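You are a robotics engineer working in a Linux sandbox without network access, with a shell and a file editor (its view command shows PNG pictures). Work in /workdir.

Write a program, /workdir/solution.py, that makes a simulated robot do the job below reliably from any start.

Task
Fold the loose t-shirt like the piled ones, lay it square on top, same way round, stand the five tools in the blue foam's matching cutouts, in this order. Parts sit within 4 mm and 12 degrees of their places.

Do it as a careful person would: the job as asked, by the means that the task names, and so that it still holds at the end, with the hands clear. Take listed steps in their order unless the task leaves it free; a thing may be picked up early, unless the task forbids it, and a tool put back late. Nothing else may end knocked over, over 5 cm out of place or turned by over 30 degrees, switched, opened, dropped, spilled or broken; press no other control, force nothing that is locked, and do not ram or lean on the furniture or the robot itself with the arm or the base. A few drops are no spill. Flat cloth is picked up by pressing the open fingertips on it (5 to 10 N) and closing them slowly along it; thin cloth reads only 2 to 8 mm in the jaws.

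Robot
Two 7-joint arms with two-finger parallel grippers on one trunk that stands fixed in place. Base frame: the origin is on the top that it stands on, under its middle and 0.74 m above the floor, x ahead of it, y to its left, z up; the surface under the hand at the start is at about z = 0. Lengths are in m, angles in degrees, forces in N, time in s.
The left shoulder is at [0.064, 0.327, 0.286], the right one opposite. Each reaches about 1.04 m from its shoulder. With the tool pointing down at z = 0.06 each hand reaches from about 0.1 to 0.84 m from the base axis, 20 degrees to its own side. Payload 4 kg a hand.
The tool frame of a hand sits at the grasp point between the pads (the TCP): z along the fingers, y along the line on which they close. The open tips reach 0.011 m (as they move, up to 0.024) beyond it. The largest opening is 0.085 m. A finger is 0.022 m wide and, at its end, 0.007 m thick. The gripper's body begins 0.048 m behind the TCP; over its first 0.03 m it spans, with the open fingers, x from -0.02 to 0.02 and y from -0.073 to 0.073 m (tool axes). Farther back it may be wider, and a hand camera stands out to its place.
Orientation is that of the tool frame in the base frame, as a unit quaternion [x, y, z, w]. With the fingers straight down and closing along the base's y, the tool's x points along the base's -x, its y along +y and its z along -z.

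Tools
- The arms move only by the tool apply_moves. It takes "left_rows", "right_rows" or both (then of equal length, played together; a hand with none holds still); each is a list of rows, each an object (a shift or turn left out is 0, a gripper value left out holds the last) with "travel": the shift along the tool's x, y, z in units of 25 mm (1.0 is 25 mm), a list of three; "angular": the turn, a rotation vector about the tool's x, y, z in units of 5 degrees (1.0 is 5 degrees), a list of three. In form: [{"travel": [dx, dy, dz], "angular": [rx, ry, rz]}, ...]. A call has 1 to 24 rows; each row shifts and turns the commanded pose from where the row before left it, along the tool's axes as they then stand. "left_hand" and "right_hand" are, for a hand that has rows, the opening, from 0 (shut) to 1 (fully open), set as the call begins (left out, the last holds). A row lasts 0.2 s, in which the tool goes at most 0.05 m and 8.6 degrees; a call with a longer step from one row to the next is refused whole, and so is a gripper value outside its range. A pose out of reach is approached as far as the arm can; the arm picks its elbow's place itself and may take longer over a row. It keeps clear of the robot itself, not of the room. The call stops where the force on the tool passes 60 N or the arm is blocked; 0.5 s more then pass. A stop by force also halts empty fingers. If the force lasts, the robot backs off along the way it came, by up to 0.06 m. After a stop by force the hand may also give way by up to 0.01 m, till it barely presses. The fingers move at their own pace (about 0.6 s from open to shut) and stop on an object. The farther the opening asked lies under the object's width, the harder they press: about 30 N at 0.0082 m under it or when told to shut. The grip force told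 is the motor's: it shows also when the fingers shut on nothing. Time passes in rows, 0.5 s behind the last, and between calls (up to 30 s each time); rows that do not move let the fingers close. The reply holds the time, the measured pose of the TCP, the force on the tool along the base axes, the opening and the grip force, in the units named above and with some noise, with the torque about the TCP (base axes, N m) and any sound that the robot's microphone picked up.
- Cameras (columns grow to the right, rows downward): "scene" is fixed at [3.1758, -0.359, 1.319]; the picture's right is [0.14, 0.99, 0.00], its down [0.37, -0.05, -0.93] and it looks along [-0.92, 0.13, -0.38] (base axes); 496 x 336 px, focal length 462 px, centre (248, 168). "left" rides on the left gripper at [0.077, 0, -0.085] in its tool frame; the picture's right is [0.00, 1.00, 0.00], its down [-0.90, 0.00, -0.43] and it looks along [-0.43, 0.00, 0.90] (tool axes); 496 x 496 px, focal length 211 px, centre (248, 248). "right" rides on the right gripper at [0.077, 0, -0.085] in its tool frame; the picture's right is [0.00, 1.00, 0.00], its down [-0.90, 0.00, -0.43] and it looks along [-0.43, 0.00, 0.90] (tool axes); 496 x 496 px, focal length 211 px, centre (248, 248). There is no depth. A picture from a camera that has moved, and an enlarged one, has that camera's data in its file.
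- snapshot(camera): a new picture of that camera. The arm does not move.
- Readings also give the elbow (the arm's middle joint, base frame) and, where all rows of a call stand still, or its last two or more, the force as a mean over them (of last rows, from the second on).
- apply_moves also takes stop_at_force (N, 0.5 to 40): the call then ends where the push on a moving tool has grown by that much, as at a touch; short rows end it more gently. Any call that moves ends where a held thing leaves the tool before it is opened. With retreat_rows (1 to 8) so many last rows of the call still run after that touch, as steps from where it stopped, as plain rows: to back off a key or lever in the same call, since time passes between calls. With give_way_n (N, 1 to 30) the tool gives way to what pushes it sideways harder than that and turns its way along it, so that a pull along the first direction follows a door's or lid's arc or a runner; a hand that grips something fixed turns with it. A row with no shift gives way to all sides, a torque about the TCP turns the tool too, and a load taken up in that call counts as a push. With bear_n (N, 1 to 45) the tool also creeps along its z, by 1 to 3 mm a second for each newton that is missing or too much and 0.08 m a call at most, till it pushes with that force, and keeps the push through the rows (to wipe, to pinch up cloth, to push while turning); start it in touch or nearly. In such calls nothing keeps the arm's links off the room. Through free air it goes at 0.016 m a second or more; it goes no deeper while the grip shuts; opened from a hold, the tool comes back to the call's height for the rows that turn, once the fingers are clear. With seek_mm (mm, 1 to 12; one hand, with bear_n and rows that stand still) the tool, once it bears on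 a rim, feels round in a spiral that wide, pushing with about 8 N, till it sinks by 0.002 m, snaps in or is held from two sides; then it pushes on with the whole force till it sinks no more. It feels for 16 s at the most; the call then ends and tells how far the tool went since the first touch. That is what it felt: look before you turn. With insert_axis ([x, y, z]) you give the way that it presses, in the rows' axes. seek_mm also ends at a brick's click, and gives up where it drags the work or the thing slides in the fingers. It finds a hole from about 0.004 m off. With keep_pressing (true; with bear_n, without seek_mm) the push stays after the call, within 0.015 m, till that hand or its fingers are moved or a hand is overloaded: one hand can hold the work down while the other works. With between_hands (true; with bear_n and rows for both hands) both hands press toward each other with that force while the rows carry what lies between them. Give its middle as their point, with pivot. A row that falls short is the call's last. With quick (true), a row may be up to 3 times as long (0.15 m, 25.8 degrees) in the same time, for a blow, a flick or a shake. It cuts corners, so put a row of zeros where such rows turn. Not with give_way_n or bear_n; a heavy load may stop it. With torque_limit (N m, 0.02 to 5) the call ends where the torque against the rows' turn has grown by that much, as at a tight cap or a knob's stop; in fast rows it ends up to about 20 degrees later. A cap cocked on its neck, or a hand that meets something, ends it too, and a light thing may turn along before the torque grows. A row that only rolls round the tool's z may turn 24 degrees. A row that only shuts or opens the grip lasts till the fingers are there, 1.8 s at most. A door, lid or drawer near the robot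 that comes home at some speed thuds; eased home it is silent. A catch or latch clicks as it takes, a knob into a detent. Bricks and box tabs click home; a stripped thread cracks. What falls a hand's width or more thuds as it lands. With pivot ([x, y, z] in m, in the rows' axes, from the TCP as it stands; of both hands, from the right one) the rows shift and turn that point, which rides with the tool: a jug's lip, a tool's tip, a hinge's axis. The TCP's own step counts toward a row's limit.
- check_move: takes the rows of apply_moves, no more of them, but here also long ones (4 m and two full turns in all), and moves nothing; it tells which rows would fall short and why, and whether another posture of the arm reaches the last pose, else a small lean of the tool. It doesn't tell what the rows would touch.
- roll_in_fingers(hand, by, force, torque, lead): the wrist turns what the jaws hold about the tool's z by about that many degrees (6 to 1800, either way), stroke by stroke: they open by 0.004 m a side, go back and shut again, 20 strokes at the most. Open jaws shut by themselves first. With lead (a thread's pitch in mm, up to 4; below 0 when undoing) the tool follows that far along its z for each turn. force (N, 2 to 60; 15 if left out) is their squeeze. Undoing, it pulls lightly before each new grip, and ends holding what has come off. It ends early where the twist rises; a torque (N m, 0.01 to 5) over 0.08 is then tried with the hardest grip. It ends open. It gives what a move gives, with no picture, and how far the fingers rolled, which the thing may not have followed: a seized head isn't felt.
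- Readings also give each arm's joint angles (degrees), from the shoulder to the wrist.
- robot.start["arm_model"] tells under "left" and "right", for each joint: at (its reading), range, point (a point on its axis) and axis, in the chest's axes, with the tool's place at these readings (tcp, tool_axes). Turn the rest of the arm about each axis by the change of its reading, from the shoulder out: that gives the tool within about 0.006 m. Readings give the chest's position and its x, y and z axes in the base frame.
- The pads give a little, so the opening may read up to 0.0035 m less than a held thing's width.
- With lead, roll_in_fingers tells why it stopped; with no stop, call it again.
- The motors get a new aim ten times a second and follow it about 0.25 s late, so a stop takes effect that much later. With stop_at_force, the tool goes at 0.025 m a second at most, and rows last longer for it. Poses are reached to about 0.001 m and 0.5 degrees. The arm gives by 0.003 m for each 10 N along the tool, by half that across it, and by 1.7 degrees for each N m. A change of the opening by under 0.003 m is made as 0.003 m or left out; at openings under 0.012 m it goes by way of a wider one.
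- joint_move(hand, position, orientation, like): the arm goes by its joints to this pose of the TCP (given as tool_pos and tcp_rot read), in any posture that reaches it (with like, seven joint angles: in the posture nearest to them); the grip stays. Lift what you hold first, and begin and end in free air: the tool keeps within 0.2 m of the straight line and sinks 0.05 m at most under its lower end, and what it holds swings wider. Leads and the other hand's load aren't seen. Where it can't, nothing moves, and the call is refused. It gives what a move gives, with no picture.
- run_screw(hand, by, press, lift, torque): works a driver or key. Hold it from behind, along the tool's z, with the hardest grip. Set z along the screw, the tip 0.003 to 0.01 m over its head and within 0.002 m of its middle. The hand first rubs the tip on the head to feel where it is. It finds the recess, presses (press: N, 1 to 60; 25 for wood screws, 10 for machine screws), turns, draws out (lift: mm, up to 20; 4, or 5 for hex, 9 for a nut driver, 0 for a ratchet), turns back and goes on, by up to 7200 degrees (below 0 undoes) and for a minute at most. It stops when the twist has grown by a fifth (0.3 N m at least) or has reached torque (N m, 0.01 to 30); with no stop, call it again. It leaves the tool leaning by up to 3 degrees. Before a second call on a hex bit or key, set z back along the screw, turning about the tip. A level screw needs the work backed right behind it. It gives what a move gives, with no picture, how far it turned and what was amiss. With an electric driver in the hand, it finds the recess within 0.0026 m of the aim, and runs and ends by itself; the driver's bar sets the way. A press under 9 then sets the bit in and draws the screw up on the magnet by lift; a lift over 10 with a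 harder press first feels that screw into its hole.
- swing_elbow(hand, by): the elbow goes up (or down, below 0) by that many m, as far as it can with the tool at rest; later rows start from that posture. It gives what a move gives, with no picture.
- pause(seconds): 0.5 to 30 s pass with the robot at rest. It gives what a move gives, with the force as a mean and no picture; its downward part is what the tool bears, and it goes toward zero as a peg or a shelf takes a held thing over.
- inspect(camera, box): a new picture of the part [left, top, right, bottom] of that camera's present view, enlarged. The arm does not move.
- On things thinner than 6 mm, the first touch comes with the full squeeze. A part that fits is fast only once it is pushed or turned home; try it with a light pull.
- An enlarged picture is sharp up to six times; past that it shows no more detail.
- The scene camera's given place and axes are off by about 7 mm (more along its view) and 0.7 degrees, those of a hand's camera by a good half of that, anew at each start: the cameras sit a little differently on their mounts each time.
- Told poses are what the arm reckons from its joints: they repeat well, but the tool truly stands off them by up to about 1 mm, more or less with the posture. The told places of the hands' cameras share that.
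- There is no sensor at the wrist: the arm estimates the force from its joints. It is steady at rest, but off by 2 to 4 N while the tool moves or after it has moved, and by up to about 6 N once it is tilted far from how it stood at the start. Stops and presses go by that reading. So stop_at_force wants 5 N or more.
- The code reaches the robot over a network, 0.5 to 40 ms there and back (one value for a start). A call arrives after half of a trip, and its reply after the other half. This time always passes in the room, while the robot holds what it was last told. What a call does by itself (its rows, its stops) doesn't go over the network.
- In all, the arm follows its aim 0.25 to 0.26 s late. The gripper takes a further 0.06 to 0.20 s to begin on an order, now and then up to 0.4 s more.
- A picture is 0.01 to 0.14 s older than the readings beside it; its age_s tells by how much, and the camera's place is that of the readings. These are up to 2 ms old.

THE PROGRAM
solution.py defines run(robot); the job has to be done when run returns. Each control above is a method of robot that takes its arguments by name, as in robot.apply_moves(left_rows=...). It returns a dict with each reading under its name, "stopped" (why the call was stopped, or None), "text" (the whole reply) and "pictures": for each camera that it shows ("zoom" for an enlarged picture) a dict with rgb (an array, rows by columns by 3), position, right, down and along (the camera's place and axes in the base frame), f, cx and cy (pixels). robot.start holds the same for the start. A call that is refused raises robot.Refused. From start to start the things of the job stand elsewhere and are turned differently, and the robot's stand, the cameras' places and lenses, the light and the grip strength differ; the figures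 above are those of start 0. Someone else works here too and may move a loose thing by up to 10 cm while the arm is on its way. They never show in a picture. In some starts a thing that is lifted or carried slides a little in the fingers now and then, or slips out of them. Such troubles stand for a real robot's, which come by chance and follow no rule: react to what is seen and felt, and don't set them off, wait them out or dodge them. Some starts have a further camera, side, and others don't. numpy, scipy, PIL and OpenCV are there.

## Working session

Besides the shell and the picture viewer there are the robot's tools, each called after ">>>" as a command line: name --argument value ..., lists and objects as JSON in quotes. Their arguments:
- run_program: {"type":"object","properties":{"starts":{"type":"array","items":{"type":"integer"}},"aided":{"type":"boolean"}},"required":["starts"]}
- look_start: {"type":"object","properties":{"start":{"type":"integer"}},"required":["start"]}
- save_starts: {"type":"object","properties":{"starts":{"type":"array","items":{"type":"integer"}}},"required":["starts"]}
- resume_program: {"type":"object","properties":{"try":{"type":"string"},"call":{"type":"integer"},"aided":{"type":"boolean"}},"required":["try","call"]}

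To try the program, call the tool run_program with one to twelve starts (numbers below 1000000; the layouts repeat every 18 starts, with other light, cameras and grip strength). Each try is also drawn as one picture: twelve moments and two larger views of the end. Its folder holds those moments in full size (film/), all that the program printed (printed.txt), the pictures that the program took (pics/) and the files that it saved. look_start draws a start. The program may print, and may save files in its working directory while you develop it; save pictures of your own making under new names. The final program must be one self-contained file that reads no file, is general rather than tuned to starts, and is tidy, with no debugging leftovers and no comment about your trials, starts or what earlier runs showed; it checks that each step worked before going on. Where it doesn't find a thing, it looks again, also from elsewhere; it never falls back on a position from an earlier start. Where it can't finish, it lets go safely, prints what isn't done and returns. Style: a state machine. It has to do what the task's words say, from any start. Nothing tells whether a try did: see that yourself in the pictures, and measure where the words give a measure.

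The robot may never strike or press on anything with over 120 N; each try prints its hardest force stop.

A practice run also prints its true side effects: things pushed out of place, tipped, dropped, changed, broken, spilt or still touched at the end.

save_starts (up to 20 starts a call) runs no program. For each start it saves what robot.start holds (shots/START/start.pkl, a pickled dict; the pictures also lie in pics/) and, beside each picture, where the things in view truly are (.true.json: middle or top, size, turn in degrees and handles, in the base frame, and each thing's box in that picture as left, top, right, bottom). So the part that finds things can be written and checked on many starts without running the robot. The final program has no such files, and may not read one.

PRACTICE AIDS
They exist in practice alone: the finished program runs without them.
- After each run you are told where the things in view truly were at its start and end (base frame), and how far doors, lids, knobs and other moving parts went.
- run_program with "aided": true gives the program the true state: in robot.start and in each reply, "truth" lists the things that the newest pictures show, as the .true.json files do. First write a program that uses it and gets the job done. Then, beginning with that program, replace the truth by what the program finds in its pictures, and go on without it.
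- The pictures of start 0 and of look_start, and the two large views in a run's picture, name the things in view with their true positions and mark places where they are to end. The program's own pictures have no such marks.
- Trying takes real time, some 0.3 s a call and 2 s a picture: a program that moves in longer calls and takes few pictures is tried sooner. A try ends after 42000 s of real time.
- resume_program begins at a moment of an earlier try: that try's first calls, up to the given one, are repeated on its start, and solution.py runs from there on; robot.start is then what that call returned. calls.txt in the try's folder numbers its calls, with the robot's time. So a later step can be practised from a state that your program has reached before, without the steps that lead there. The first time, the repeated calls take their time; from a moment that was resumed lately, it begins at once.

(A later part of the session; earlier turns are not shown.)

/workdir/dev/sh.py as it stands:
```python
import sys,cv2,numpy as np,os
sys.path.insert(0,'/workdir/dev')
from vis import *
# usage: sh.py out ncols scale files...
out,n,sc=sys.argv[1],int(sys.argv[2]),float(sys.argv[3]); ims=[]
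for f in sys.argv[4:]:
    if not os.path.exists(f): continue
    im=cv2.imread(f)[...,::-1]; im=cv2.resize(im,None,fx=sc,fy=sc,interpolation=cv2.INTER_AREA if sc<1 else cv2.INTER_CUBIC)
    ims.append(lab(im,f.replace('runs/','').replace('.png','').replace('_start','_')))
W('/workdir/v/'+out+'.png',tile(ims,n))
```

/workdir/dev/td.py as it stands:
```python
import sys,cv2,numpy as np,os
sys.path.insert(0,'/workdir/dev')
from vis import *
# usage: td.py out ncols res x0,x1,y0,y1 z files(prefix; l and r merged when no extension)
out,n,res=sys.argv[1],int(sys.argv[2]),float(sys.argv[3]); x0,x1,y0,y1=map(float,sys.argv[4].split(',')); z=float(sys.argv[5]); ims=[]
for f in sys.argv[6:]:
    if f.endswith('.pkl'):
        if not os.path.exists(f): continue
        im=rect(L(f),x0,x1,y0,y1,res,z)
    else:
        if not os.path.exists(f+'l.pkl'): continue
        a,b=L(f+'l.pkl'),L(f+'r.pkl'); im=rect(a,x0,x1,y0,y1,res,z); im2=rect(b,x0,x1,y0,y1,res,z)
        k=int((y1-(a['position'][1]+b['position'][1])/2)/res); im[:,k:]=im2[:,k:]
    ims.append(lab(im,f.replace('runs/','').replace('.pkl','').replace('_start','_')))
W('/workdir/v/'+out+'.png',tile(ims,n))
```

>>> run_program --starts '[0,1,3,4,7,9,13,14,43,187,2,5]' --aided true

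```text
start 0: the program ran to its end; ended at 164 s after 87 calls; force stops 0; side effects: none; picture: runs/009_start0/film.png
truly, at the start (base frame, m): crew t-shirt middle [0.321, 0.264, 0.014], its own corners (two of the hem, then the upper outer ends) [[0.545, 0.089, 0.002], [0.534, 0.462, 0.002], [0.201, 0.527, 0.009], [0.228, 0.046, 0.002]], the middle of its top edge [0.18, 0.267, 0.002], 43% lying open; earplug jar middle [0.512, -0.211, 0.029], turned -73.0 degrees; pocket tape middle [0.372, -0.279, 0.017], turned -153.0 degrees; pocket level middle [0.533, 0.0, 0.017], turned -116.0 degrees; lockout padlock middle [0.523, 0.572, 0.038], turned -47.0 degrees; penlight middle [0.568, 0.453, 0.036], turned -56.0 degrees; tool foam middle [0.31, -0.105, 0.011], turned 90.0 degrees
truly, at the end (base frame, m): crew t-shirt middle [0.439, 0.131, 0.015], its own corners (two of the hem, then the upper outer ends) [[0.397, 0.256, 0.002], [0.427, 0.241, 0.002], [0.492, 0.138, 0.021], [0.445, 0.124, 0.005]], the middle of its top edge [0.429, 0.292, 0.004], 29% lying open; earplug jar middle [0.33, -0.36, 0.029], turned -74.0 degrees; pocket tape middle [0.418, -0.36, 0.017], turned -180.0 degrees; pocket level middle [0.531, -0.36, 0.017], turned -180.0 degrees; lockout padlock middle [-0.051, 0.899, 0.038], turned 90.0 degrees; penlight middle [-0.052, 0.818, 0.036], turned 35.0 degrees
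VAR J R1
  STOPPED  stopped in row 5 (left hand): the force on the tool changed by as much as was asked; the commanded pose now lies on the row's line, as far along as the tool got
  STOPPED  stopped in row 6 (left hand): the force on the tool changed by as much as was asked; the commanded pose now lies on the row's line, as far along as the tool got

start 1: the program ran to its end; ended at 145 s after 79 calls; force stops 0; side effects: none; picture: runs/009_start1/film.png
truly, at the start (base frame, m): crew t-shirt middle [0.29, 0.254, 0.014], its own corners (two of the hem, then the upper outer ends) [[0.511, 0.074, 0.002], [0.508, 0.447, 0.002], [0.176, 0.519, 0.009], [0.19, 0.04, 0.002]], the middle of its top edge [0.15, 0.26, 0.002], 43% lying open; earplug jar middle [0.517, 0.015, 0.029], turned 106.0 degrees; pocket tape middle [0.437, -0.173, 0.017], turned -29.0 degrees; pocket level middle [0.53, -0.127, 0.017], turned 63.0 degrees; lockout padlock middle [0.52, 0.694, 0.038], turned 84.0 degrees; penlight middle [0.449, 0.565, 0.036], turned -87.0 degrees; tool foam middle [0.31, -0.105, 0.011], turned 90.0 degrees; folded crew t-shirt middle [0.184, 0.75, 0.029], turned 107.0 degrees; folded crew t-shirt middle [0.18, 0.757, 0.009], turned 105.0 degrees
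truly, at the end (base frame, m): crew t-shirt middle [0.433, 0.098, 0.014], its own corners (two of the hem, then the upper outer ends) [[0.433, 0.077, 0.007], [0.361, 0.033, 0.012], [0.425, 0.231, 0.001], [0.468, 0.153, 0.001]], the middle of its top edge [0.44, 0.324, 0.002], 32% lying open; earplug jar middle [0.328, -0.36, 0.029], turned 105.0 degrees; pocket tape middle [0.419, -0.36, 0.017], turned 0.0 degrees; pocket level middle [0.515, -0.142, 0.017], turned 64.0 degrees; lockout padlock middle [0.52, 0.694, 0.038], turned 84.0 degrees; penlight middle [-0.049, 0.82, 0.036], turned 4.0 degrees
VAR J R2
  STOPPED  stopped in row 3 (right hand): the held thing left the tool; the commanded pose is now the measured one
  STOPPED  stopped in row 6 (left hand): the force on the tool changed by as much as was asked; the commanded pose now lies on the row's line, as far along as the tool got
  SHORT lift3 {'left': np.float64(0.016019224585328853), 'right': np.float64(0.02093923368827382)}  t the tool's z of: [120.0, -260.0]
right joints allow a turn about the tool's z of: [50.0, -320.0]
chest position: [0.0002, 0.0, 0.2857]
chest axes: [[1.0, 0.0, 0.0], [0.0, 1.0, 0.0], [0.0, 0.0, 1.0]]
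[68]  t=129.9 real=2711
     l [0.4532 0.2917 0.4801] gap 0.0048 F [ 0.3 -1.  -1.2] gf 5.8 q [-16.1, 14.2, -34.3, 60.7, 10.9, 105.9, 75.5]
     r [ 0.4481 -0.0006  0.4728] gap 0.0071 F [-0.6  0.7 -2.5] gf 18.8 q [44.0, 24.2, 8.1, 45.3, -4.0, 103.0, -127.7]
  STOPPED  stopped in row 8 (left hand): the force on the tool changed by as much as was asked; the commanded pose now lies on the row's line, as far along as the tool got

start 3: the program ran to its end; ended at 149 s after 79 calls; force stops 0; side effects: none; picture: runs/009_start3/film.png
truly, at the start (base frame, m): crew t-shirt middle [0.305, 0.265, 0.014], its own corners (two of the hem, then the upper outer ends) [[0.529, 0.09, 0.002], [0.519, 0.462, 0.002], [0.186, 0.528, 0.009], [0.21, 0.049, 0.002]], the middle of its top edge [0.165, 0.269, 0.002], 43% lying open; earplug jar middle [0.505, -0.003, 0.029], turned -124.0 degrees; pocket tape middle [0.441, -0.139, 0.017], turned -144.0 degrees; pocket level middle [0.491, -0.251, 0.017], turned -78.0 degrees; lockout padlock middle [0.526, 0.75, 0.038], turned 37.0 degrees; penlight middle [0.553, 0.56, 0.036], turned -159.0 degrees; tool foam middle [0.31, -0.105, 0.011], turned 90.0 degrees; folded crew t-shirt middle [0.252, 0.723, 0.029], turned 97.0 degrees; folded crew t-shirt middle [0.248, 0.724, 0.009], turned 94.0 degrees
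truly, at the end (base frame, m): crew t-shirt middle [0.418, 0.06, 0.015], its own corners (two of the hem, then the upper outer ends) [[0.434, 0.01, 0.013], [0.339, -0.077, 0.002], [0.455, 0.21, 0.005], [0.433, 0.12, 0.002]], the middle of its top edge [0.422, 0.28, 0.002], 37% lying open; earplug jar middle [0.331, -0.361, 0.029], turned -125.0 degrees; pocket tape middle [0.445, -0.155, 0.017], turned -144.0 degrees; pocket level middle [0.53, -0.359, 0.017], turned 0.0 degrees; lockout padlock middle [0.526, 0.75, 0.038], turned 37.0 degrees; penlight middle [-0.049, 0.822, 0.036], turned -71.0 degrees
VAR J S0
  STOPPED  stopped in row 5 (right hand): the force on the tool changed by as much as was asked; the commanded pose now lies on the row's line, as far along as the tool got
  STOPPED  stopped in row 7 (left hand): the force on the tool changed by as much as was asked; the commanded pose now lies on the row's line, as far along as the tool got

start 4: the program ran to its end; ended at 146 s after 79 calls; force stops 0; side effects: none; picture: runs/009_start4/film.png
truly, at the start (base frame, m): crew t-shirt middle [0.334, 0.236, 0.014], its own corners (two of the hem, then the upper outer ends) [[0.556, 0.059, 0.002], [0.55, 0.432, 0.002], [0.218, 0.501, 0.009], [0.237, 0.022, 0.002]], the middle of its top edge [0.194, 0.242, 0.002], 43% lying open; earplug jar middle [0.51, -0.178, 0.029], turned -92.0 degrees; pocket tape middle [0.521, 0.01, 0.017], turned 177.0 degrees; pocket level middle [0.471, -0.103, 0.017], turned 10.0 degrees; lockout padlock middle [0.549, 0.55, 0.038], turned -110.0 degrees; penlight middle [0.516, 0.757, 0.036], turned -87.0 degrees; tool foam middle [0.31, -0.105, 0.011], turned 90.0 degrees; folded crew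 t-shirt middle [0.25, 0.735, 0.029], turned 78.0 degrees; folded crew t-shirt middle [0.248, 0.741, 0.009], turned 75.0 degrees
truly, at the end (base frame, m): crew t-shirt middle [0.406, 0.075, 0.017], its own corners (two of the hem, then the upper outer ends) [[0.413, 0.025, 0.01], [0.35, -0.071, 0.001], [0.412, 0.213, 0.011], [0.431, 0.152, 0.001]], the middle of its top edge [0.42, 0.299, 0.002], 34% lying open; earplug jar middle [0.33, -0.359, 0.029], turned -92.0 degrees; pocket tape middle [0.42, -0.359, 0.017], turned 180.0 degrees; pocket level middle [0.558, -0.115, 0.017], turned -3.0 degrees; lockout padlock middle [-0.05, 0.901, 0.038], turned -90.0 degrees; penlight middle [0.516, 0.757, 0.036], turned -87.0 degrees
VAR J S7
  STOPPED  stopped in row 6 (right hand): the force on the tool changed by as much as was asked; the commanded pose now lies on the row's line, as far along as the tool got
  STOPPED  stopped in row 5 (left hand): the force on the tool changed by as much as was asked; the commanded pose now lies on the row's line, as far along as the tool got

start 7: the program ran to its end; ended at 148 s after 82 calls; force stops 0; side effects: none; picture: runs/009_start7/film.png
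truly, at the start (base frame, m): crew t-shirt middle [0.296, 0.257, 0.014], its own corners (two of the hem, then the upper outer ends) [[0.525, 0.089, 0.002], [0.504, 0.461, 0.002], [0.17, 0.517, 0.009], [0.207, 0.039, 0.002]], the middle of its top edge [0.155, 0.257, 0.002], 42% lying open; earplug jar middle [0.428, -0.117, 0.029], turned 90.0 degrees; pocket tape middle [0.445, -0.213, 0.017], turned 85.0 degrees; pocket level middle [0.538, -0.21, 0.017], turned 75.0 degrees; lockout padlock middle [0.491, 0.652, 0.038], turned -177.0 degrees; penlight middle [0.526, 0.58, 0.036], turned -131.0 degrees; tool foam middle [0.31, -0.105, 0.011], turned 90.0 degrees
truly, at the end (base frame, m): crew t-shirt middle [0.42, 0.1, 0.018], its own corners (two of the hem, then the upper outer ends) [[0.412, 0.005, 0.002], [0.349, -0.067, 0.01], [0.437, 0.23, 0.001], [0.421, 0.175, 0.004]], the middle of its top edge [0.399, 0.31, 0.002], 33% lying open; earplug jar middle [0.33, -0.36, 0.029], turned 89.0 degrees; pocket tape middle [0.421, -0.36, 0.017], turned 0.0 degrees; pocket level middle [0.53, -0.36, 0.017], turned 0.0 degrees; lockout padlock middle [0.491, 0.652, 0.038], turned -177.0 degrees; penlight middle [-0.051, 0.819, 0.036], turned -41.0 degrees
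VAR J SF
  STOPPED  stopped in row 6 (right hand): the force on the tool changed by as much as was asked; the commanded pose now lies on the row's line, as far along as the tool got
  STOPPED  stopped in row 7 (right hand): the force on the tool changed by as much as was asked; the commanded pose now lies on the row's line, as far along as the tool got

start 9: the program ran to its end; ended at 166 s after 86 calls; force stops 0; side effects: ck torch on the floor; picture: runs/009_start9/film.png
truly, at the start (base frame, m): crew t-shirt middle [0.355, 0.238, 0.014], its own corners (two of the hem, then the upper outer ends) [[0.583, 0.068, 0.002], [0.564, 0.44, 0.002], [0.23, 0.498, 0.009], [0.264, 0.02, 0.002]], the middle of its top edge [0.214, 0.239, 0.002], 43% lying open; earplug jar middle [0.466, -0.135, 0.029], turned -81.0 degrees; pocket tape middle [0.436, 0.02, 0.017], turned 53.0 degrees; pocket level middle [0.556, -0.048, 0.017], turned 32.0 degrees; lockout padlock middle [0.437, 0.489, 0.038], turned -10.0 degrees; penlight middle [0.566, 0.612, 0.036], turned -45.0 degrees; tool foam middle [0.31, -0.105, 0.011], turned 90.0 degrees
truly, at the end (base frame, m): crew t-shirt middle [0.421, 0.141, 0.015], its own corners (two of the hem, then the upper outer ends) [[0.426, 0.054, 0.002], [0.327, -0.059, 0.017], [0.444, 0.312, 0.007], [0.453, 0.198, 0.001]], the middle of its top edge [0.445, 0.361, 0.002], 35% lying open; earplug jar middle [0.33, -0.36, 0.029], turned -80.0 degrees; pocket tape middle [0.421, -0.36, 0.017], turned 0.0 degrees; pocket level middle [0.53, -0.361, 0.017], turned 0.0 degrees; lockout padlock middle [-0.049, 0.902, 0.038], turned 90.0 degrees; penlight middle [0.902, 0.389, -0.726], turned 49.0 degrees
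VAR J SD
  STOPPED  stopped in row 5 (left hand): the held thing left the tool; the commanded pose is now the measured one
  STOPPED  stopped in row 5 (right hand): the force on the tool changed by as much as was asked; the commanded pose now lies on the row's line, as far along as the tool got
  STOPPED  stopped in row 5 (right hand): the force on the tool changed by as much as was asked; the commanded pose now lies on the row's line, as far along as the tool got

start 13: the program ran to its end; ended at 166 s after 82 calls; force stops 0; side effects: none; picture: runs/009_start13/film.png
truly, at the start (base frame, m): crew t-shirt middle [0.321, 0.264, 0.014], its own corners (two of the hem, then the upper outer ends) [[0.545, 0.089, 0.002], [0.534, 0.462, 0.002], [0.201, 0.527, 0.009], [0.228, 0.047, 0.002]], the middle of its top edge [0.18, 0.267, 0.002], 43% lying open; earplug jar middle [0.526, -0.016, 0.029], turned -36.0 degrees; pocket tape middle [0.434, -0.145, 0.017], turned -72.0 degrees; pocket level middle [0.463, -0.017, 0.017], turned 82.0 degrees; lockout padlock middle [0.478, 0.505, 0.038], turned 67.0 degrees; penlight middle [0.552, 0.534, 0.036], turned 32.0 degrees; tool foam middle [0.31, -0.105, 0.011], turned 90.0 degrees
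truly, at the end (base frame, m): crew t-shirt middle [0.362, -0.188, 0.028], its own corners (two of the hem, then the upper outer ends) [[0.363, -0.093, 0.002], [0.192, -0.148, 0.014], [0.437, -0.241, 0.021], [0.249, -0.24, 0.017]], the middle of its top edge [0.437, -0.266, 0.006], 16% lying open; earplug jar middle [0.33, -0.36, 0.029], turned -25.0 degrees; pocket tape middle [0.421, -0.361, 0.017], turned 180.0 degrees; pocket level middle [0.532, -0.361, 0.017], turned 0.0 degrees; lockout padlock middle [-0.049, 0.901, 0.038], turned 90.0 degrees; penlight middle [-0.052, 0.817, 0.036], turned 122.0 degrees
VAR M S7
  STOPPED  stopped in row 4 (left hand): the held thing left the tool; the commanded pose is now the measured one
  SHORT  {'left': np.float64(0.001220513111794333), 'right': np.float64(0.015371768737147136)}   tool's z of: [350.0, -100.0]
right joints allow a turn about the tool's z of: [330.0, -210.0]
chest position: [0.0001, -0.0002, 0.2858]
chest axes: [[1.0, 0.0, 0.0], [0.0, 1.0, 0.0], [0.0, 0.0, 1.0]]
[63]  t=140.8 real=2831
     l [0.2879 0.3951 0.1316] gap 0.0339 F [-1.5  0.4  0.9] gf 0.0 q [-26.2, 9.0, -11.5, 137.2, 3.7, 34.2, -78.3]
     r [ 0.2958 -0.2098  0.1316] gap 0.0346 F [ 0.2  0.8 -0.3] gf 0.2 q [9.4, 14.5, -20.5, 130.5, 7.7, 39.0, 54.2]

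start 14: the program ran to its end; ended at 152 s after 78 calls; force stops 0; side effects: none; picture: runs/009_start14/film.png
truly, at the start (base frame, m): crew t-shirt middle [0.346, 0.255, 0.014], its own corners (two of the hem, then the upper outer ends) [[0.578, 0.09, 0.002], [0.552, 0.461, 0.002], [0.216, 0.513, 0.009], [0.261, 0.035, 0.002]], the middle of its top edge [0.206, 0.253, 0.002], 43% lying open; earplug jar middle [0.443, -0.061, 0.029], turned -67.0 degrees; pocket tape middle [0.507, -0.203, 0.017], turned 142.0 degrees; pocket level middle [0.33, -0.29, 0.017], turned 54.0 degrees; lockout padlock middle [0.547, 0.753, 0.038], turned -163.0 degrees; penlight middle [0.574, 0.635, 0.036], turned 110.0 degrees; tool foam middle [0.31, -0.105, 0.011], turned 90.0 degrees; folded crew t-shirt middle [0.275, 0.765, 0.029], turned 101.0 degrees; folded crew t-shirt middle [0.271, 0.765, 0.009], turned 98.0 degrees
truly, at the end (base frame, m): crew t-shirt middle [0.385, 0.07, 0.017], its own corners (two of the hem, then the upper outer ends) [[0.411, -0.032, 0.009], [0.51, 0.237, 0.002], [0.291, 0.192, 0.001], [0.278, 0.061, 0.001]], the middle of its top edge [0.222, -0.065, 0.002], 37% lying open; earplug jar middle [0.33, -0.36, 0.029], turned -68.0 degrees; pocket tape middle [0.422, -0.361, 0.017], turned -180.0 degrees; pocket level middle [0.531, -0.36, 0.017], turned 0.0 degrees; lockout padlock middle [0.547, 0.753, 0.038], turned -163.0 degrees; penlight middle [-0.048, 0.822, 0.036], turned -163.0 degrees
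VAR M SF
  STOPPED  stopped in row 3 (left hand): the force on the tool changed by as much as was asked; the commanded pose now lies on the row's line, as far along as the tool got

start 43: the program ran to its end; ended at 144 s after 75 calls; force stops 0; side effects: none; picture: runs/009_start43/film.png
truly, at the start (base frame, m): crew t-shirt middle [0.296, 0.257, 0.014], its own corners (two of the hem, then the upper outer ends) [[0.525, 0.089, 0.002], [0.504, 0.461, 0.002], [0.17, 0.517, 0.009], [0.207, 0.039, 0.002]], the middle of its top edge [0.155, 0.257, 0.002], 42% lying open; earplug jar middle [0.428, -0.117, 0.029], turned 90.0 degrees; pocket tape middle [0.445, -0.213, 0.017], turned 85.0 degrees; pocket level middle [0.538, -0.21, 0.017], turned 75.0 degrees; lockout padlock middle [0.491, 0.652, 0.038], turned -177.0 degrees; penlight middle [0.526, 0.58, 0.036], turned -131.0 degrees; tool foam middle [0.31, -0.105, 0.011], turned 90.0 degrees
truly, at the end (base frame, m): crew t-shirt middle [0.408, 0.069, 0.015], its own corners (two of the hem, then the upper outer ends) [[0.362, -0.101, 0.006], [0.375, 0.212, 0.002], [0.282, 0.222, 0.001], [0.306, 0.009, 0.001]], the middle of its top edge [0.205, 0.009, 0.009], 36% lying open; earplug jar middle [0.33, -0.361, 0.029], turned 89.0 degrees; pocket tape middle [0.421, -0.36, 0.017], turned 0.0 degrees; pocket level middle [0.531, -0.36, 0.017], turned 0.0 degrees; lockout padlock middle [0.491, 0.652, 0.038], turned -177.0 degrees; penlight middle [-0.051, 0.818, 0.036], turned -41.0 degrees
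VAR M S0
  STOPPED  stopped in row 5 (right hand): the force on the tool changed by as much as was asked; the commanded pose now lies on the row's line, as far along as the tool got

start 187: the program crashed; ended at 133 s after 67 calls; force stops 0; side effects: none; picture: runs/009_start187/film.png
truly, at the start (base frame, m): crew t-shirt middle [0.296, 0.257, 0.014], its own corners (two of the hem, then the upper outer ends) [[0.525, 0.089, 0.002], [0.504, 0.461, 0.002], [0.17, 0.517, 0.009], [0.207, 0.039, 0.002]], the middle of its top edge [0.155, 0.257, 0.002], 42% lying open; earplug jar middle [0.428, -0.117, 0.029], turned 90.0 degrees; pocket tape middle [0.445, -0.213, 0.017], turned 85.0 degrees; pocket level middle [0.538, -0.21, 0.017], turned 75.0 degrees; lockout padlock middle [0.491, 0.652, 0.038], turned -177.0 degrees; penlight middle [0.526, 0.58, 0.036], turned -131.0 degrees; tool foam middle [0.31, -0.105, 0.011], turned 90.0 degrees
truly, at the end (base frame, m): crew t-shirt middle [0.326, 0.483, 0.024], its own corners (two of the hem, then the upper outer ends) [[0.339, 0.559, 0.022], [0.342, 0.559, 0.026], [0.206, 0.454, 0.001], [0.327, 0.429, 0.001]], the middle of its top edge [0.362, 0.34, 0.002], 18% lying open; earplug jar middle [0.33, -0.36, 0.029], turned 89.0 degrees; pocket tape middle [0.419, -0.36, 0.017], turned 0.0 degrees; pocket level middle [0.533, -0.36, 0.017], turned 0.0 degrees; lockout padlock middle [0.491, 0.652, 0.038], turned -177.0 degrees; penlight middle [-0.048, 0.823, 0.036], turned -41.0 degrees; tool foam middle [0.117, -0.105, 0.011], turned 90.0 degrees
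VAR E S7
  STOPPED lift2 stopped in row 16 (right hand): the held thing left the tool; the commanded pose is now the measured one
  SHORT lift3 {'left': np.float64(0.5885965625712274), 'right': np.float64(0.5359043231597412)}   the tool's z of: [250.0, -140.0]
right joints allow a turn about the tool's z of: [10.0, -220.0]
chest position: [0.0001, -0.0, 0.2859]
chest axes: [[1.0, 0.0, 0.0], [0.0, 1.0, 0.0], [0.0, 0.0, 1.0]]
[66]  t=133.1 real=2693
     l [ 0.2181 -0.077   0.2259] gap 0.0 F [ 1.9 -0.6 -2.4] gf 17.2 q [97.9, 25.5, 42.4, 95.5, -18.1, 66.7, -50.4]
     r [ 0.5814 -0.0744  0.2493] gap 0.0 F [-0.4  0.6 -0.1] gf 17.2 q [39.4, 41.7, 29.4, 59.3, -19.0, 83.6, -17.5]
Traceback (most recent call last):
  File "solution.py", line 334, in run
    run_way(b,[both(M+Y*.05,U(180),w,.2,c),both(A(.4,.1,0),U(150),w,.45,cc(-30)),both(A(.33,.1,0),U(120),w,.6,cc(-60)),both(A(.26,.1,0),Y,w,.69,cc(-90))],step=.045,hold=1,hands=SHUT,tag='lift3'); brief(b,'hang3'); watch(b,'h3',(.3,.1,.35),.65)
    ~~~~~~~^^^^^^^^^^^^^^^^^^^^^^^^^^^^^^^^^^^^^^^^^^^^^^^^^^^^^^^^^^^^^^^^^^^^^^^^^^^^^^^^^^^^^^^^^^^^^^^^^^^^^^^^^^^^^^^^^^^^^^^^^^^^^^^^^^^^^^^^^^^^^^^^^^^^^^^^^^^^^^^^^^^^^^^^^^^^^^^^^^^^^^^
  File "solution.py", line 197, in run_way
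    rep=b.note(b.r.apply_moves(**a,**kw),tag)
               ~~~~~~~~~~~~~~~^^^^^^^^^^
Refused: row 1 steps farther than a row can; nothing moved

start 2: the program ran to its end; ended at 129 s after 62 calls; force stops 0; side effects: none; picture: runs/009_start2/film.png
truly, at the start (base frame, m): crew t-shirt middle [0.338, 0.243, 0.014], its own corners (two of the hem, then the upper outer ends) [[0.576, 0.086, 0.002], [0.536, 0.457, 0.002], [0.199, 0.496, 0.009], [0.261, 0.02, 0.002]], the middle of its top edge [0.198, 0.236, 0.002], 42% lying open; earplug jar middle [0.432, 0.041, 0.029], turned -61.0 degrees; pocket tape middle [0.505, -0.123, 0.017], turned -89.0 degrees; pocket level middle [0.526, -0.241, 0.017], turned 159.0 degrees; lockout padlock middle [0.531, 0.742, 0.038], turned 140.0 degrees; penlight middle [0.559, 0.681, 0.036], turned -115.0 degrees; tool foam middle [0.31, -0.105, 0.011], turned 90.0 degrees
truly, at the end (base frame, m): crew t-shirt middle [0.355, -0.179, 0.029], its own corners (two of the hem, then the upper outer ends) [[0.317, -0.096, 0.003], [0.191, -0.148, 0.013], [0.434, -0.226, 0.021], [0.318, -0.22, 0.001]], the middle of its top edge [0.404, -0.251, 0.017], 16% lying open; earplug jar middle [0.33, -0.36, 0.029], turned -69.0 degrees; pocket tape middle [0.495, -0.131, 0.017], turned -82.0 degrees; pocket level middle [0.53, -0.361, 0.017], turned 180.0 degrees; lockout padlock middle [0.531, 0.742, 0.038], turned 140.0 degrees; penlight middle [0.559, 0.681, 0.036], turned -115.0 degrees
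VAR M R2
  STOPPED  stopped in row 4 (right hand): the held thing left the tool; the commanded pose is now the measured one
  STOPPED  stopped in row 4 (right hand): the force on the tool changed by as much as was asked; the commanded pose now lies on the row's line, as far along as the tool got
  STOPPED  stopped in row 1 (right hand): the held thing left the tool; the commanded pose is now the measured one
  STOPPED lift3 stopped in row 2 (left hand): the held thing left the tool; the commanded pose is now the measured one

start 5: the program ran to its end; ended at 135 s after 65 calls; force stops 0; side effects: none; picture: runs/009_start5/film.png
truly, at the start (base frame, m): crew t-shirt middle [0.321, 0.264, 0.014], its own corners (two of the hem, then the upper outer ends) [[0.545, 0.089, 0.002], [0.534, 0.462, 0.002], [0.201, 0.527, 0.009], [0.228, 0.046, 0.002]], the middle of its top edge [0.18, 0.267, 0.002], 43% lying open; earplug jar middle [0.509, 0.046, 0.029], turned 165.0 degrees; pocket tape middle [0.434, -0.096, 0.017], turned 10.0 degrees; pocket level middle [0.535, -0.142, 0.017], turned -92.0 degrees; lockout padlock middle [0.512, 0.694, 0.038], turned 173.0 degrees; penlight middle [0.485, 0.744, 0.036], turned 33.0 degrees; tool foam middle [0.31, -0.105, 0.011], turned 90.0 degrees; folded crew t-shirt middle [0.194, 0.744, 0.029], turned 90.0 degrees; folded crew t-shirt middle [0.188, 0.752, 0.009], turned 87.0 degrees
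truly, at the end (base frame, m): crew t-shirt middle [0.372, 0.103, 0.02], its own corners (two of the hem, then the upper outer ends) [[0.274, -0.001, 0.002], [0.328, 0.215, 0.002], [0.334, 0.148, 0.019], [0.417, 0.029, 0.025]], the middle of its top edge [0.245, 0.043, 0.005], 27% lying open; earplug jar middle [0.33, -0.36, 0.029], turned 165.0 degrees; pocket tape middle [0.479, -0.02, 0.017], turned 30.0 degrees; pocket level middle [0.53, -0.361, 0.017], turned 180.0 degrees; lockout padlock middle [0.512, 0.694, 0.038], turned 173.0 degrees; penlight middle [0.485, 0.744, 0.036], turned 33.0 degrees
VAR E SF
  STOPPED  stopped in row 4 (left hand): the force on the tool changed by as much as was asked; the commanded pose now lies on the row's line, as far along as the tool got
```

```bash
ls /workdir/runs | tail -3
```

```text
009_start5
009_start7
009_start9
```

```bash
cd /workdir; python3 dev/td.py a 4 .0017 0.15,0.65,-0.3,0.38 0.008 runs/009_start{0,1,3,4}/s1 runs/009_start{0,1,3,4}/s2 runs/009_start{0,1,3,4}/s3 runs/009_start{7,9}/s2 runs/009_start{7,9}/s3; python3 dev/sh.py b 4 .75 runs/009_start{0,1,3,4,7,9}/{h3,d3}.png runs/009_start{0,1}/{h2,w2}.png; for s in 0 1 3 4 7 9; do echo $s; grep -E "^\[.*(shut|hang3)|^hem|^span|^w" runs/009_start$s/log.txt | sed -E 's/ q\[[^]]*\]//g; s/ F\[[^]]*\]//g' | cut -c1-150 | tail -7 | tr '\n' ';'; echo; done
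```

```text
0
[56] shut R t=120.4 real=1810 | l [0.28  0.176 0.003] g4.0 gf9.7 | r [ 0.28  -0.193  0.003] g4.8 gf6.4;w 0.40266358191190754;hem 0.34450000000000003;span 0.24800000000000005 0.5790000000000004;[73] shut R1 t=144.1 real=2756 | l [0.27  0.134 0.003] g4.4 gf29.7 | r [0.562 0.134 0.004] g6.4 gf18.5;w 0.31565672903846403;[78] hang3 t=152.9 real=3138 | l [0.574 0.307 0.585] g4.4 gf29.8 | r [ 0.575 -0.009  0.585] g6.0 gf17.3;
1
[48] shut R t=101.2 real=1354 | l [0.301 0.186 0.002] g3.7 gf22.0 | r [ 0.302 -0.182  0.002] g3.7 gf21.2;w 0.4075091875006612;hem 0.3655;span 0.24500000000000005 0.5780000000000003;[65] shut R2 t=125.4 real=2471 | l [0.27  0.116 0.002] g17.7 gf9.7 | r [0.566 0.133 0.004] g7.6 gf19.6;w 0.3431723800953684;[70] hang3 t=134.2 real=2911 | l [0.575 0.322 0.585] g4.8 gf5.1 | r [ 0.576 -0.022  0.584] g6.9 gf18.6;
3
[48] shut R t=107.7 real=1635 | l [0.295 0.184 0.003] g5.3 gf4.1 | r [ 0.292 -0.182  0.003] g4.4 gf3.9;w 0.40232217128269704;hem 0.361;span 0.24800000000000005 0.5730000000000004;[65] shut S0 t=130.6 real=2601 | l [0.267 0.132 0.005] g2.4 gf34.7 | r [0.558 0.135 0.004] g4.0 gf34.9;w 0.3322170287359754;[70] hang3 t=139.0 real=2927 | l [0.575 0.316 0.585] g2.4 gf34.9 | r [ 0.576 -0.018  0.585] g3.5 gf34.5;
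4
[48] shut R t=103.2 real=1695 | l [0.287 0.177 0.003] g4.8 gf4.5 | r [ 0.288 -0.193  0.003] g4.0 gf35.9;w 0.4052609897722005;hem 0.3625;span 0.24400000000000005 0.5860000000000003;[65] shut S7 t=127.1 real=2659 | l [0.262 0.135 0.001] g2.3 gf36.1 | r [0.569 0.139 0.004] g3.6 gf35.7;w 0.32028504858893;[70] hang3 t=135.8 real=3016 | l [0.575 0.309 0.584] g2.0 gf36.5 | r [ 0.575 -0.011  0.586] g3.2 gf36.0;
7
[48] shut R t=102.3 real=1632 | l [0.31  0.171 0.003] g4.3 gf6.0 | r [ 0.307 -0.199  0.004] g4.3 gf5.2;w 0.4040128951197189;hem 0.387;span 0.24700000000000005 0.5930000000000004;[68] shut SF t=128.4 real=2752 | l [0.285 0.153 0.004] g2.3 gf29.0 | r [0.555 0.155 0.005] g6.9 gf11.9;w 0.3138309762342408;[73] hang3 t=137.5 real=3097 | l [0.575 0.306 0.585] g2.6 gf28.5 | r [ 0.575 -0.008  0.585] g3.6 gf29.6;
9
[55] shut R t=120.9 real=1908 | l [0.306 0.189 0.003] g5.3 gf8.1 | r [ 0.305 -0.18   0.002] g3.2 gf35.7;w 0.4010220858597877;hem 0.387;span 0.26600000000000007 0.5970000000000004;[72] shut SD t=147.6 real=3078 | l [0.286 0.117 0.004] g6.7 gf5.6 | r [0.579 0.127 0.004] g4.5 gf10.9;w 0.3122743694283123;[77] hang3 t=155.5 real=3389 | l [0.575 0.306 0.585] g4.0 gf35.9 | r [ 0.575 -0.007  0.586] g4.0 gf9.3;
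```

View /workdir/v/a.png

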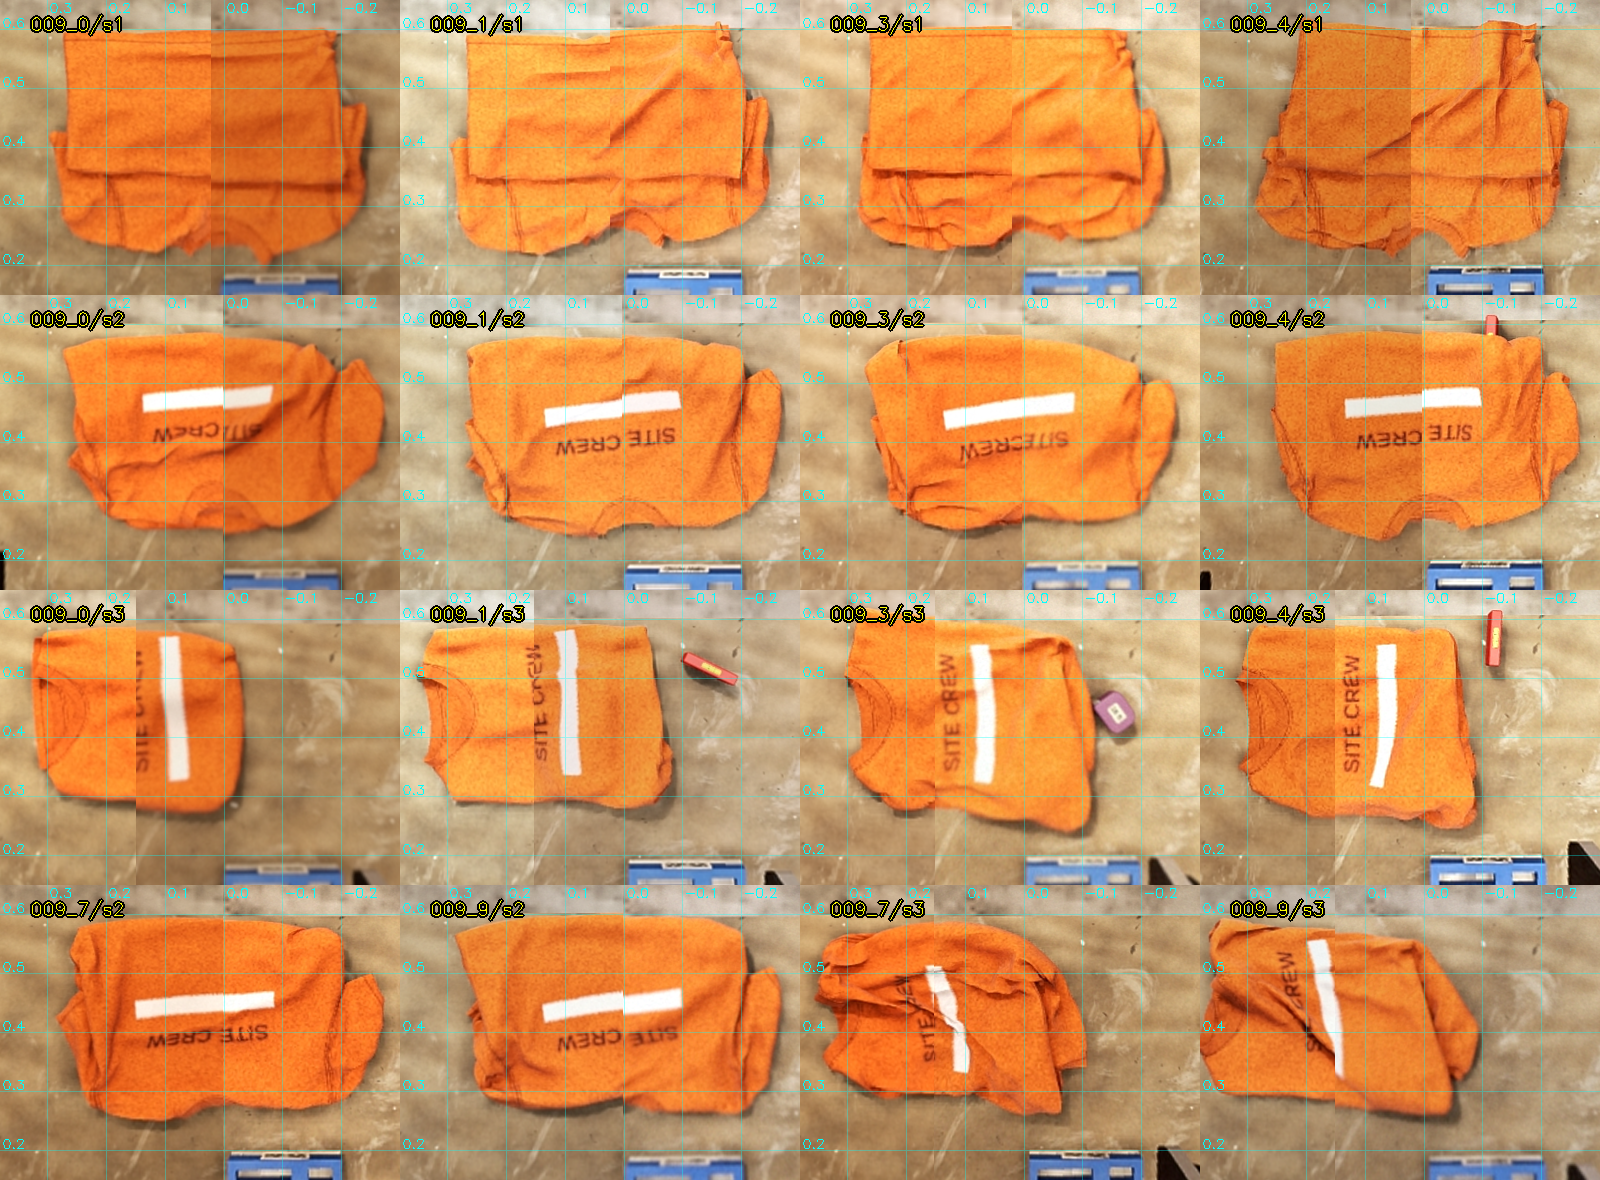

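View /workdir/v/b.png

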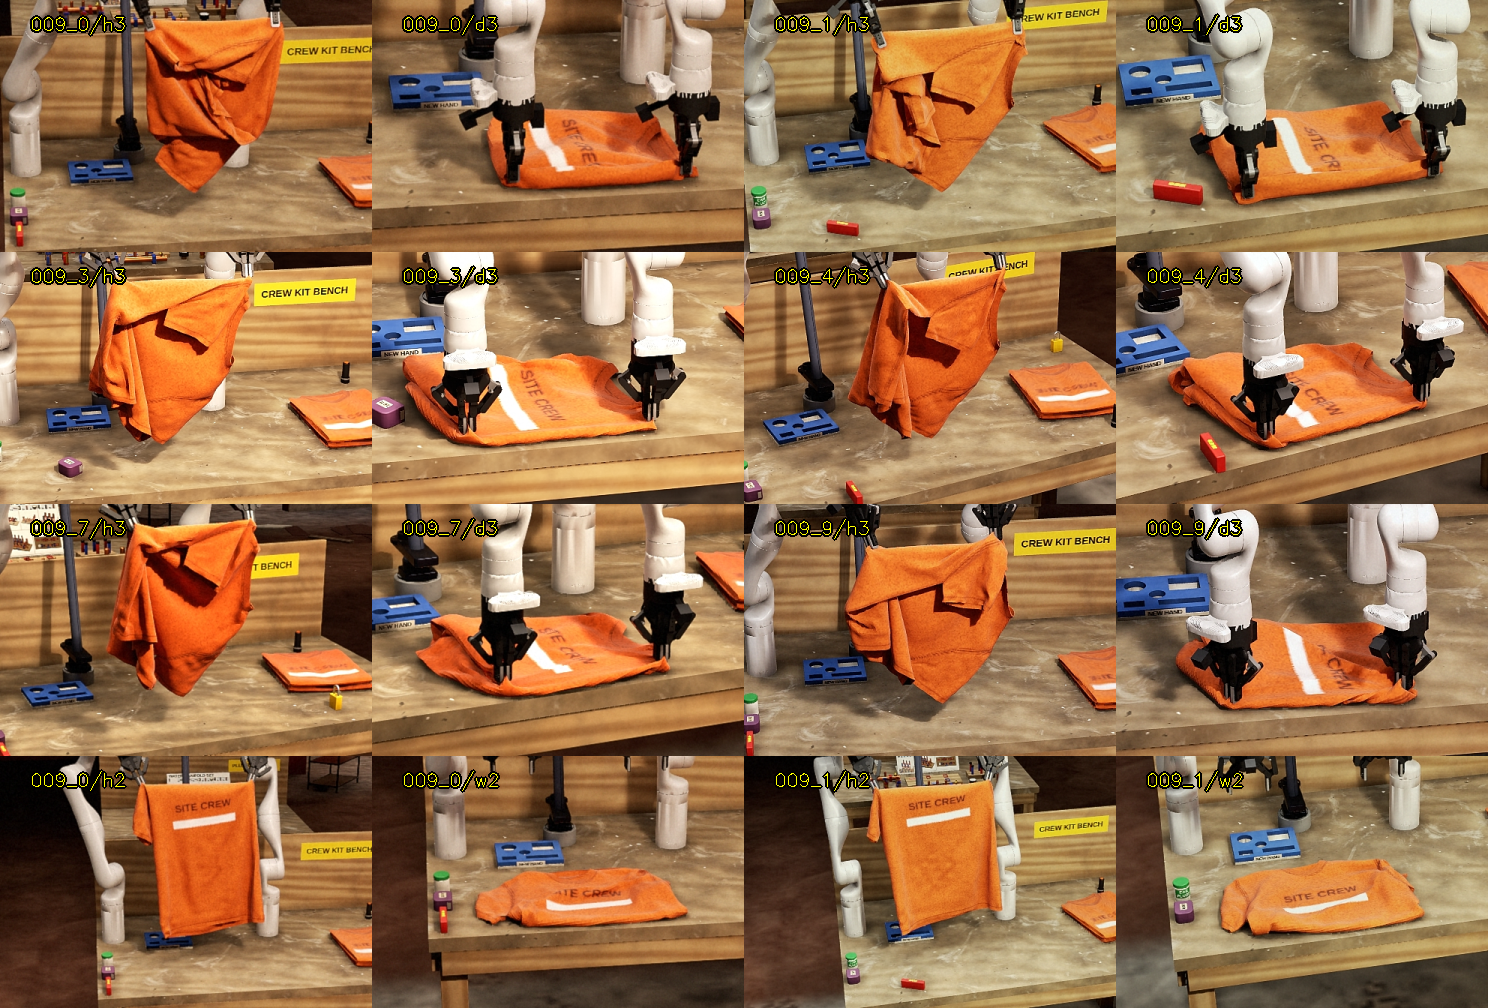

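```bash
cd /workdir; for s in 0 1 7; do grep SHIRT runs/009_start$s/log.txt | sed -E "s/.*'top_z'//" | sed -n '1p;3p;4p;5p' ; echo; done; python3 dev/td.py a 4 .0017 0.15,0.65,-0.3,0.56 0.008 runs/009_start{13,14,43,187}/s1 runs/009_start{14,43,5}/s2 runs/009_start1/m2l.pkl runs/009_start{14,43,5}/s3 runs/009_start1/m2r.pkl; python3 dev/sh.py b 4 .75 runs/009_start{14,43}/{h2,w2,h3,d3}.png ;  for s in 13 14 43 187 2 5; do echo $s; grep -E "^\[.*(shut|hang3)|^hem|^span|^w|^A" runs/009_start$s/log.txt | sed -E 's/ q\[[^]]*\]//g; s/ F\[[^]]*\]//g' | cut -c1-150 | tail -6 | tr '\n' ';'; echo; done
```

```text
: 0.05, 'own_corners': [[0.605, -0.197, 0.001], [0.592, 0.277, 0.002], [0.318, 0.257, 0.001], [0.399, -0.198, 0.001]], 'lies_open': 0.52, 'neck': [0.242, -0.008, 0.007]}
: 0.709, 'own_corners': [[0.361, -0.134, 0.123], [0.37, 0.247, 0.175], [0.246, 0.173, 0.566], [0.248, -0.239, 0.552]], 'lies_open': 0.15, 'neck': [0.221, -0.014, 0.645]}
: 0.32, 'own_corners': [[0.332, -0.144, 0.002], [0.357, 0.263, 0.013], [0.539, 0.193, 0.169], [0.552, -0.246, 0.16]], 'lies_open': 0.4, 'neck': [0.513, -0.016, 0.277]}
: 0.045, 'own_corners': [[0.326, -0.143, 0.008], [0.355, 0.262, 0.011], [0.427, 0.198, 0.012], [0.428, -0.229, 0.006]], 'lies_open': 0.44, 'neck': [0.279, -0.008, 0.006]}

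: 0.059, 'own_corners': [[0.604, -0.18, 0.007], [0.594, 0.264, 0.005], [0.315, 0.255, 0.001], [0.39, -0.217, 0.001]], 'lies_open': 0.5, 'neck': [0.263, 0.004, 0.004]}
: 0.709, 'own_corners': [[0.383, -0.158, 0.153], [0.333, 0.248, 0.186], [0.245, 0.18, 0.567], [0.238, -0.179, 0.564]], 'lies_open': 0.16, 'neck': [0.219, -0.019, 0.614]}
: 0.322, 'own_corners': [[0.361, -0.164, 0.002], [0.37, 0.26, 0.015], [0.52, 0.205, 0.181], [0.529, -0.209, 0.174]], 'lies_open': 0.36, 'neck': [0.5, -0.022, 0.248]}
: 0.05, 'own_corners': [[0.361, -0.162, 0.002], [0.365, 0.262, 0.015], [0.399, 0.214, 0.014], [0.426, -0.208, 0.001]], 'lies_open': 0.44, 'neck': [0.286, -0.013, 0.004]}

: 0.05, 'own_corners': [[0.595, -0.187, 0.013], [0.614, 0.234, 0.011], [0.315, 0.265, 0.001], [0.39, -0.193, 0.001]], 'lies_open': 0.5, 'neck': [0.27, -0.013, 0.005]}
: 0.709, 'own_corners': [[0.362, -0.151, 0.169], [0.324, 0.245, 0.193], [0.245, 0.197, 0.551], [0.248, -0.194, 0.596]], 'lies_open': 0.15, 'neck': [0.237, 0.016, 0.602]}
: 0.32, 'own_corners': [[0.376, -0.153, 0.002], [0.398, 0.241, 0.005], [0.534, 0.213, 0.163], [0.55, -0.216, 0.201]], 'lies_open': 0.35, 'neck': [0.513, 0.014, 0.232]}
: 0.048, 'own_corners': [[0.367, -0.152, 0.002], [0.388, 0.243, 0.002], [0.423, 0.204, 0.011], [0.403, -0.22, 0.001]], 'lies_open': 0.44, 'neck': [0.327, 0.013, 0.005]}

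13
A [0.281 0.143 0.   ] [0.586 0.178 0.   ];[56] shut R t=124.1 real=1829 | l [0.568 0.177 0.003] g5.1 gf7.5 | r [0.3   0.144 0.003] g5.8 gf7.4;w 0.6116370549058333;span 0.2 0.5510000000000004;[70] shut S7 t=151.3 real=2863 | l [0.214 0.098 0.004] g0.0 gf33.7 | r [0.537 0.1   0.   ] g0.0 gf33.8;[73] hang3 t=156.5 real=2884 | l [0.211 0.263 0.386] g0.0 gf33.5 | r [ 0.211 -0.066  0.384] g0.0 gf33.9;
14
A [0.293 0.171 0.   ] [0.598 0.178 0.   ];[49] shut R t=108.2 real=1799 | l [0.578 0.176 0.002] g2.5 gf39.2 | r [0.314 0.173 0.002] g4.0 gf13.9;w 0.5668184838532336;span 0.26100000000000007 0.5250000000000004;[66] shut SF t=137.6 real=2899 | l [0.302 0.119 0.003] g3.6 gf39.3 | r [0.487 0.123 0.003] g4.0 gf39.5;[69] hang3 t=143.1 real=3166 | l [0.212 0.193 0.382] g3.6 gf40.5 | r [0.21  0.004 0.38 ] g3.6 gf39.7;
43
A [0.259 0.15  0.   ] [0.594 0.178 0.   ];[49] shut R t=104.6 real=1531 | l [0.576 0.178 0.003] g4.8 gf10.7 | r [0.279 0.15  0.002] g3.6 gf14.9;w 0.599391434940735;span 0.2740000000000001 0.5330000000000004;[63] shut S0 t=130.3 real=2564 | l [0.29  0.104 0.004] g2.3 gf44.4 | r [0.518 0.108 0.004] g3.6 gf43.9;[66] hang3 t=135.9 real=2799 | l [0.211 0.217 0.382] g2.3 gf44.3 | r [ 0.208 -0.014  0.381] g3.2 gf43.6;
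187
[37] shut R t=75.2 real=416 | l [0.489 0.447 0.002] g3.2 gf21.9 | r [0.514 0.104 0.004] g4.3 gf21.8;A [0.293 0.134 0.   ] [0.595 0.178 0.   ];[49] shut R t=100.3 real=1536 | l [0.578 0.176 0.002] g4.7 gf4.9 | r [0.316 0.136 0.003] g6.1 gf4.0;w 0.654800732117119;span 0.2 0.6010000000000004;[63] shut S7 t=128.8 real=2678 | l [ 0.22  -0.138  0.   ] g0.0 gf16.8 | r [ 0.582 -0.134  0.001] g0.0 gf17.1;
2
A [0.279 0.139 0.   ] [0.584 0.178 0.   ];[41] shut R t=90.3 real=1544 | l [0.564 0.179 0.002] g4.0 gf12.9 | r [0.302 0.14  0.004] g4.7 gf37.0;w 0.5823620979816269;span 0.2 0.5600000000000003;[53] shut R2 t=115.6 real=2553 | l [ 0.223  0.108 -0.001] g39.6 gf7.8 | r [ 0.543  0.117 -0.   ] g0.0 gf28.9;[56] hang3 t=116.8 real=2559 | l [0.223 0.11  0.056] g0.0 gf29.5 | r [0.544 0.116 0.062] g0.0 gf28.0;
5
A [0.269 0.138 0.   ] [0.604 0.178 0.   ];[41] shut R t=89.9 real=1549 | l [0.586 0.176 0.002] g4.5 gf7.5 | r [0.291 0.139 0.003] g3.2 gf43.7;w 0.5862193569558889;span 0.26400000000000007 0.5180000000000002;[56] shut SF t=117.5 real=2684 | l [ 0.286 -0.077  0.004] g4.0 gf43.6 | r [ 0.501 -0.073  0.005] g6.5 gf34.0;[59] hang3 t=123.8 real=2987 | l [0.265 0.21  0.687] g3.2 gf43.5 | r [ 0.261 -0.01   0.686] g6.0 gf33.2;
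```

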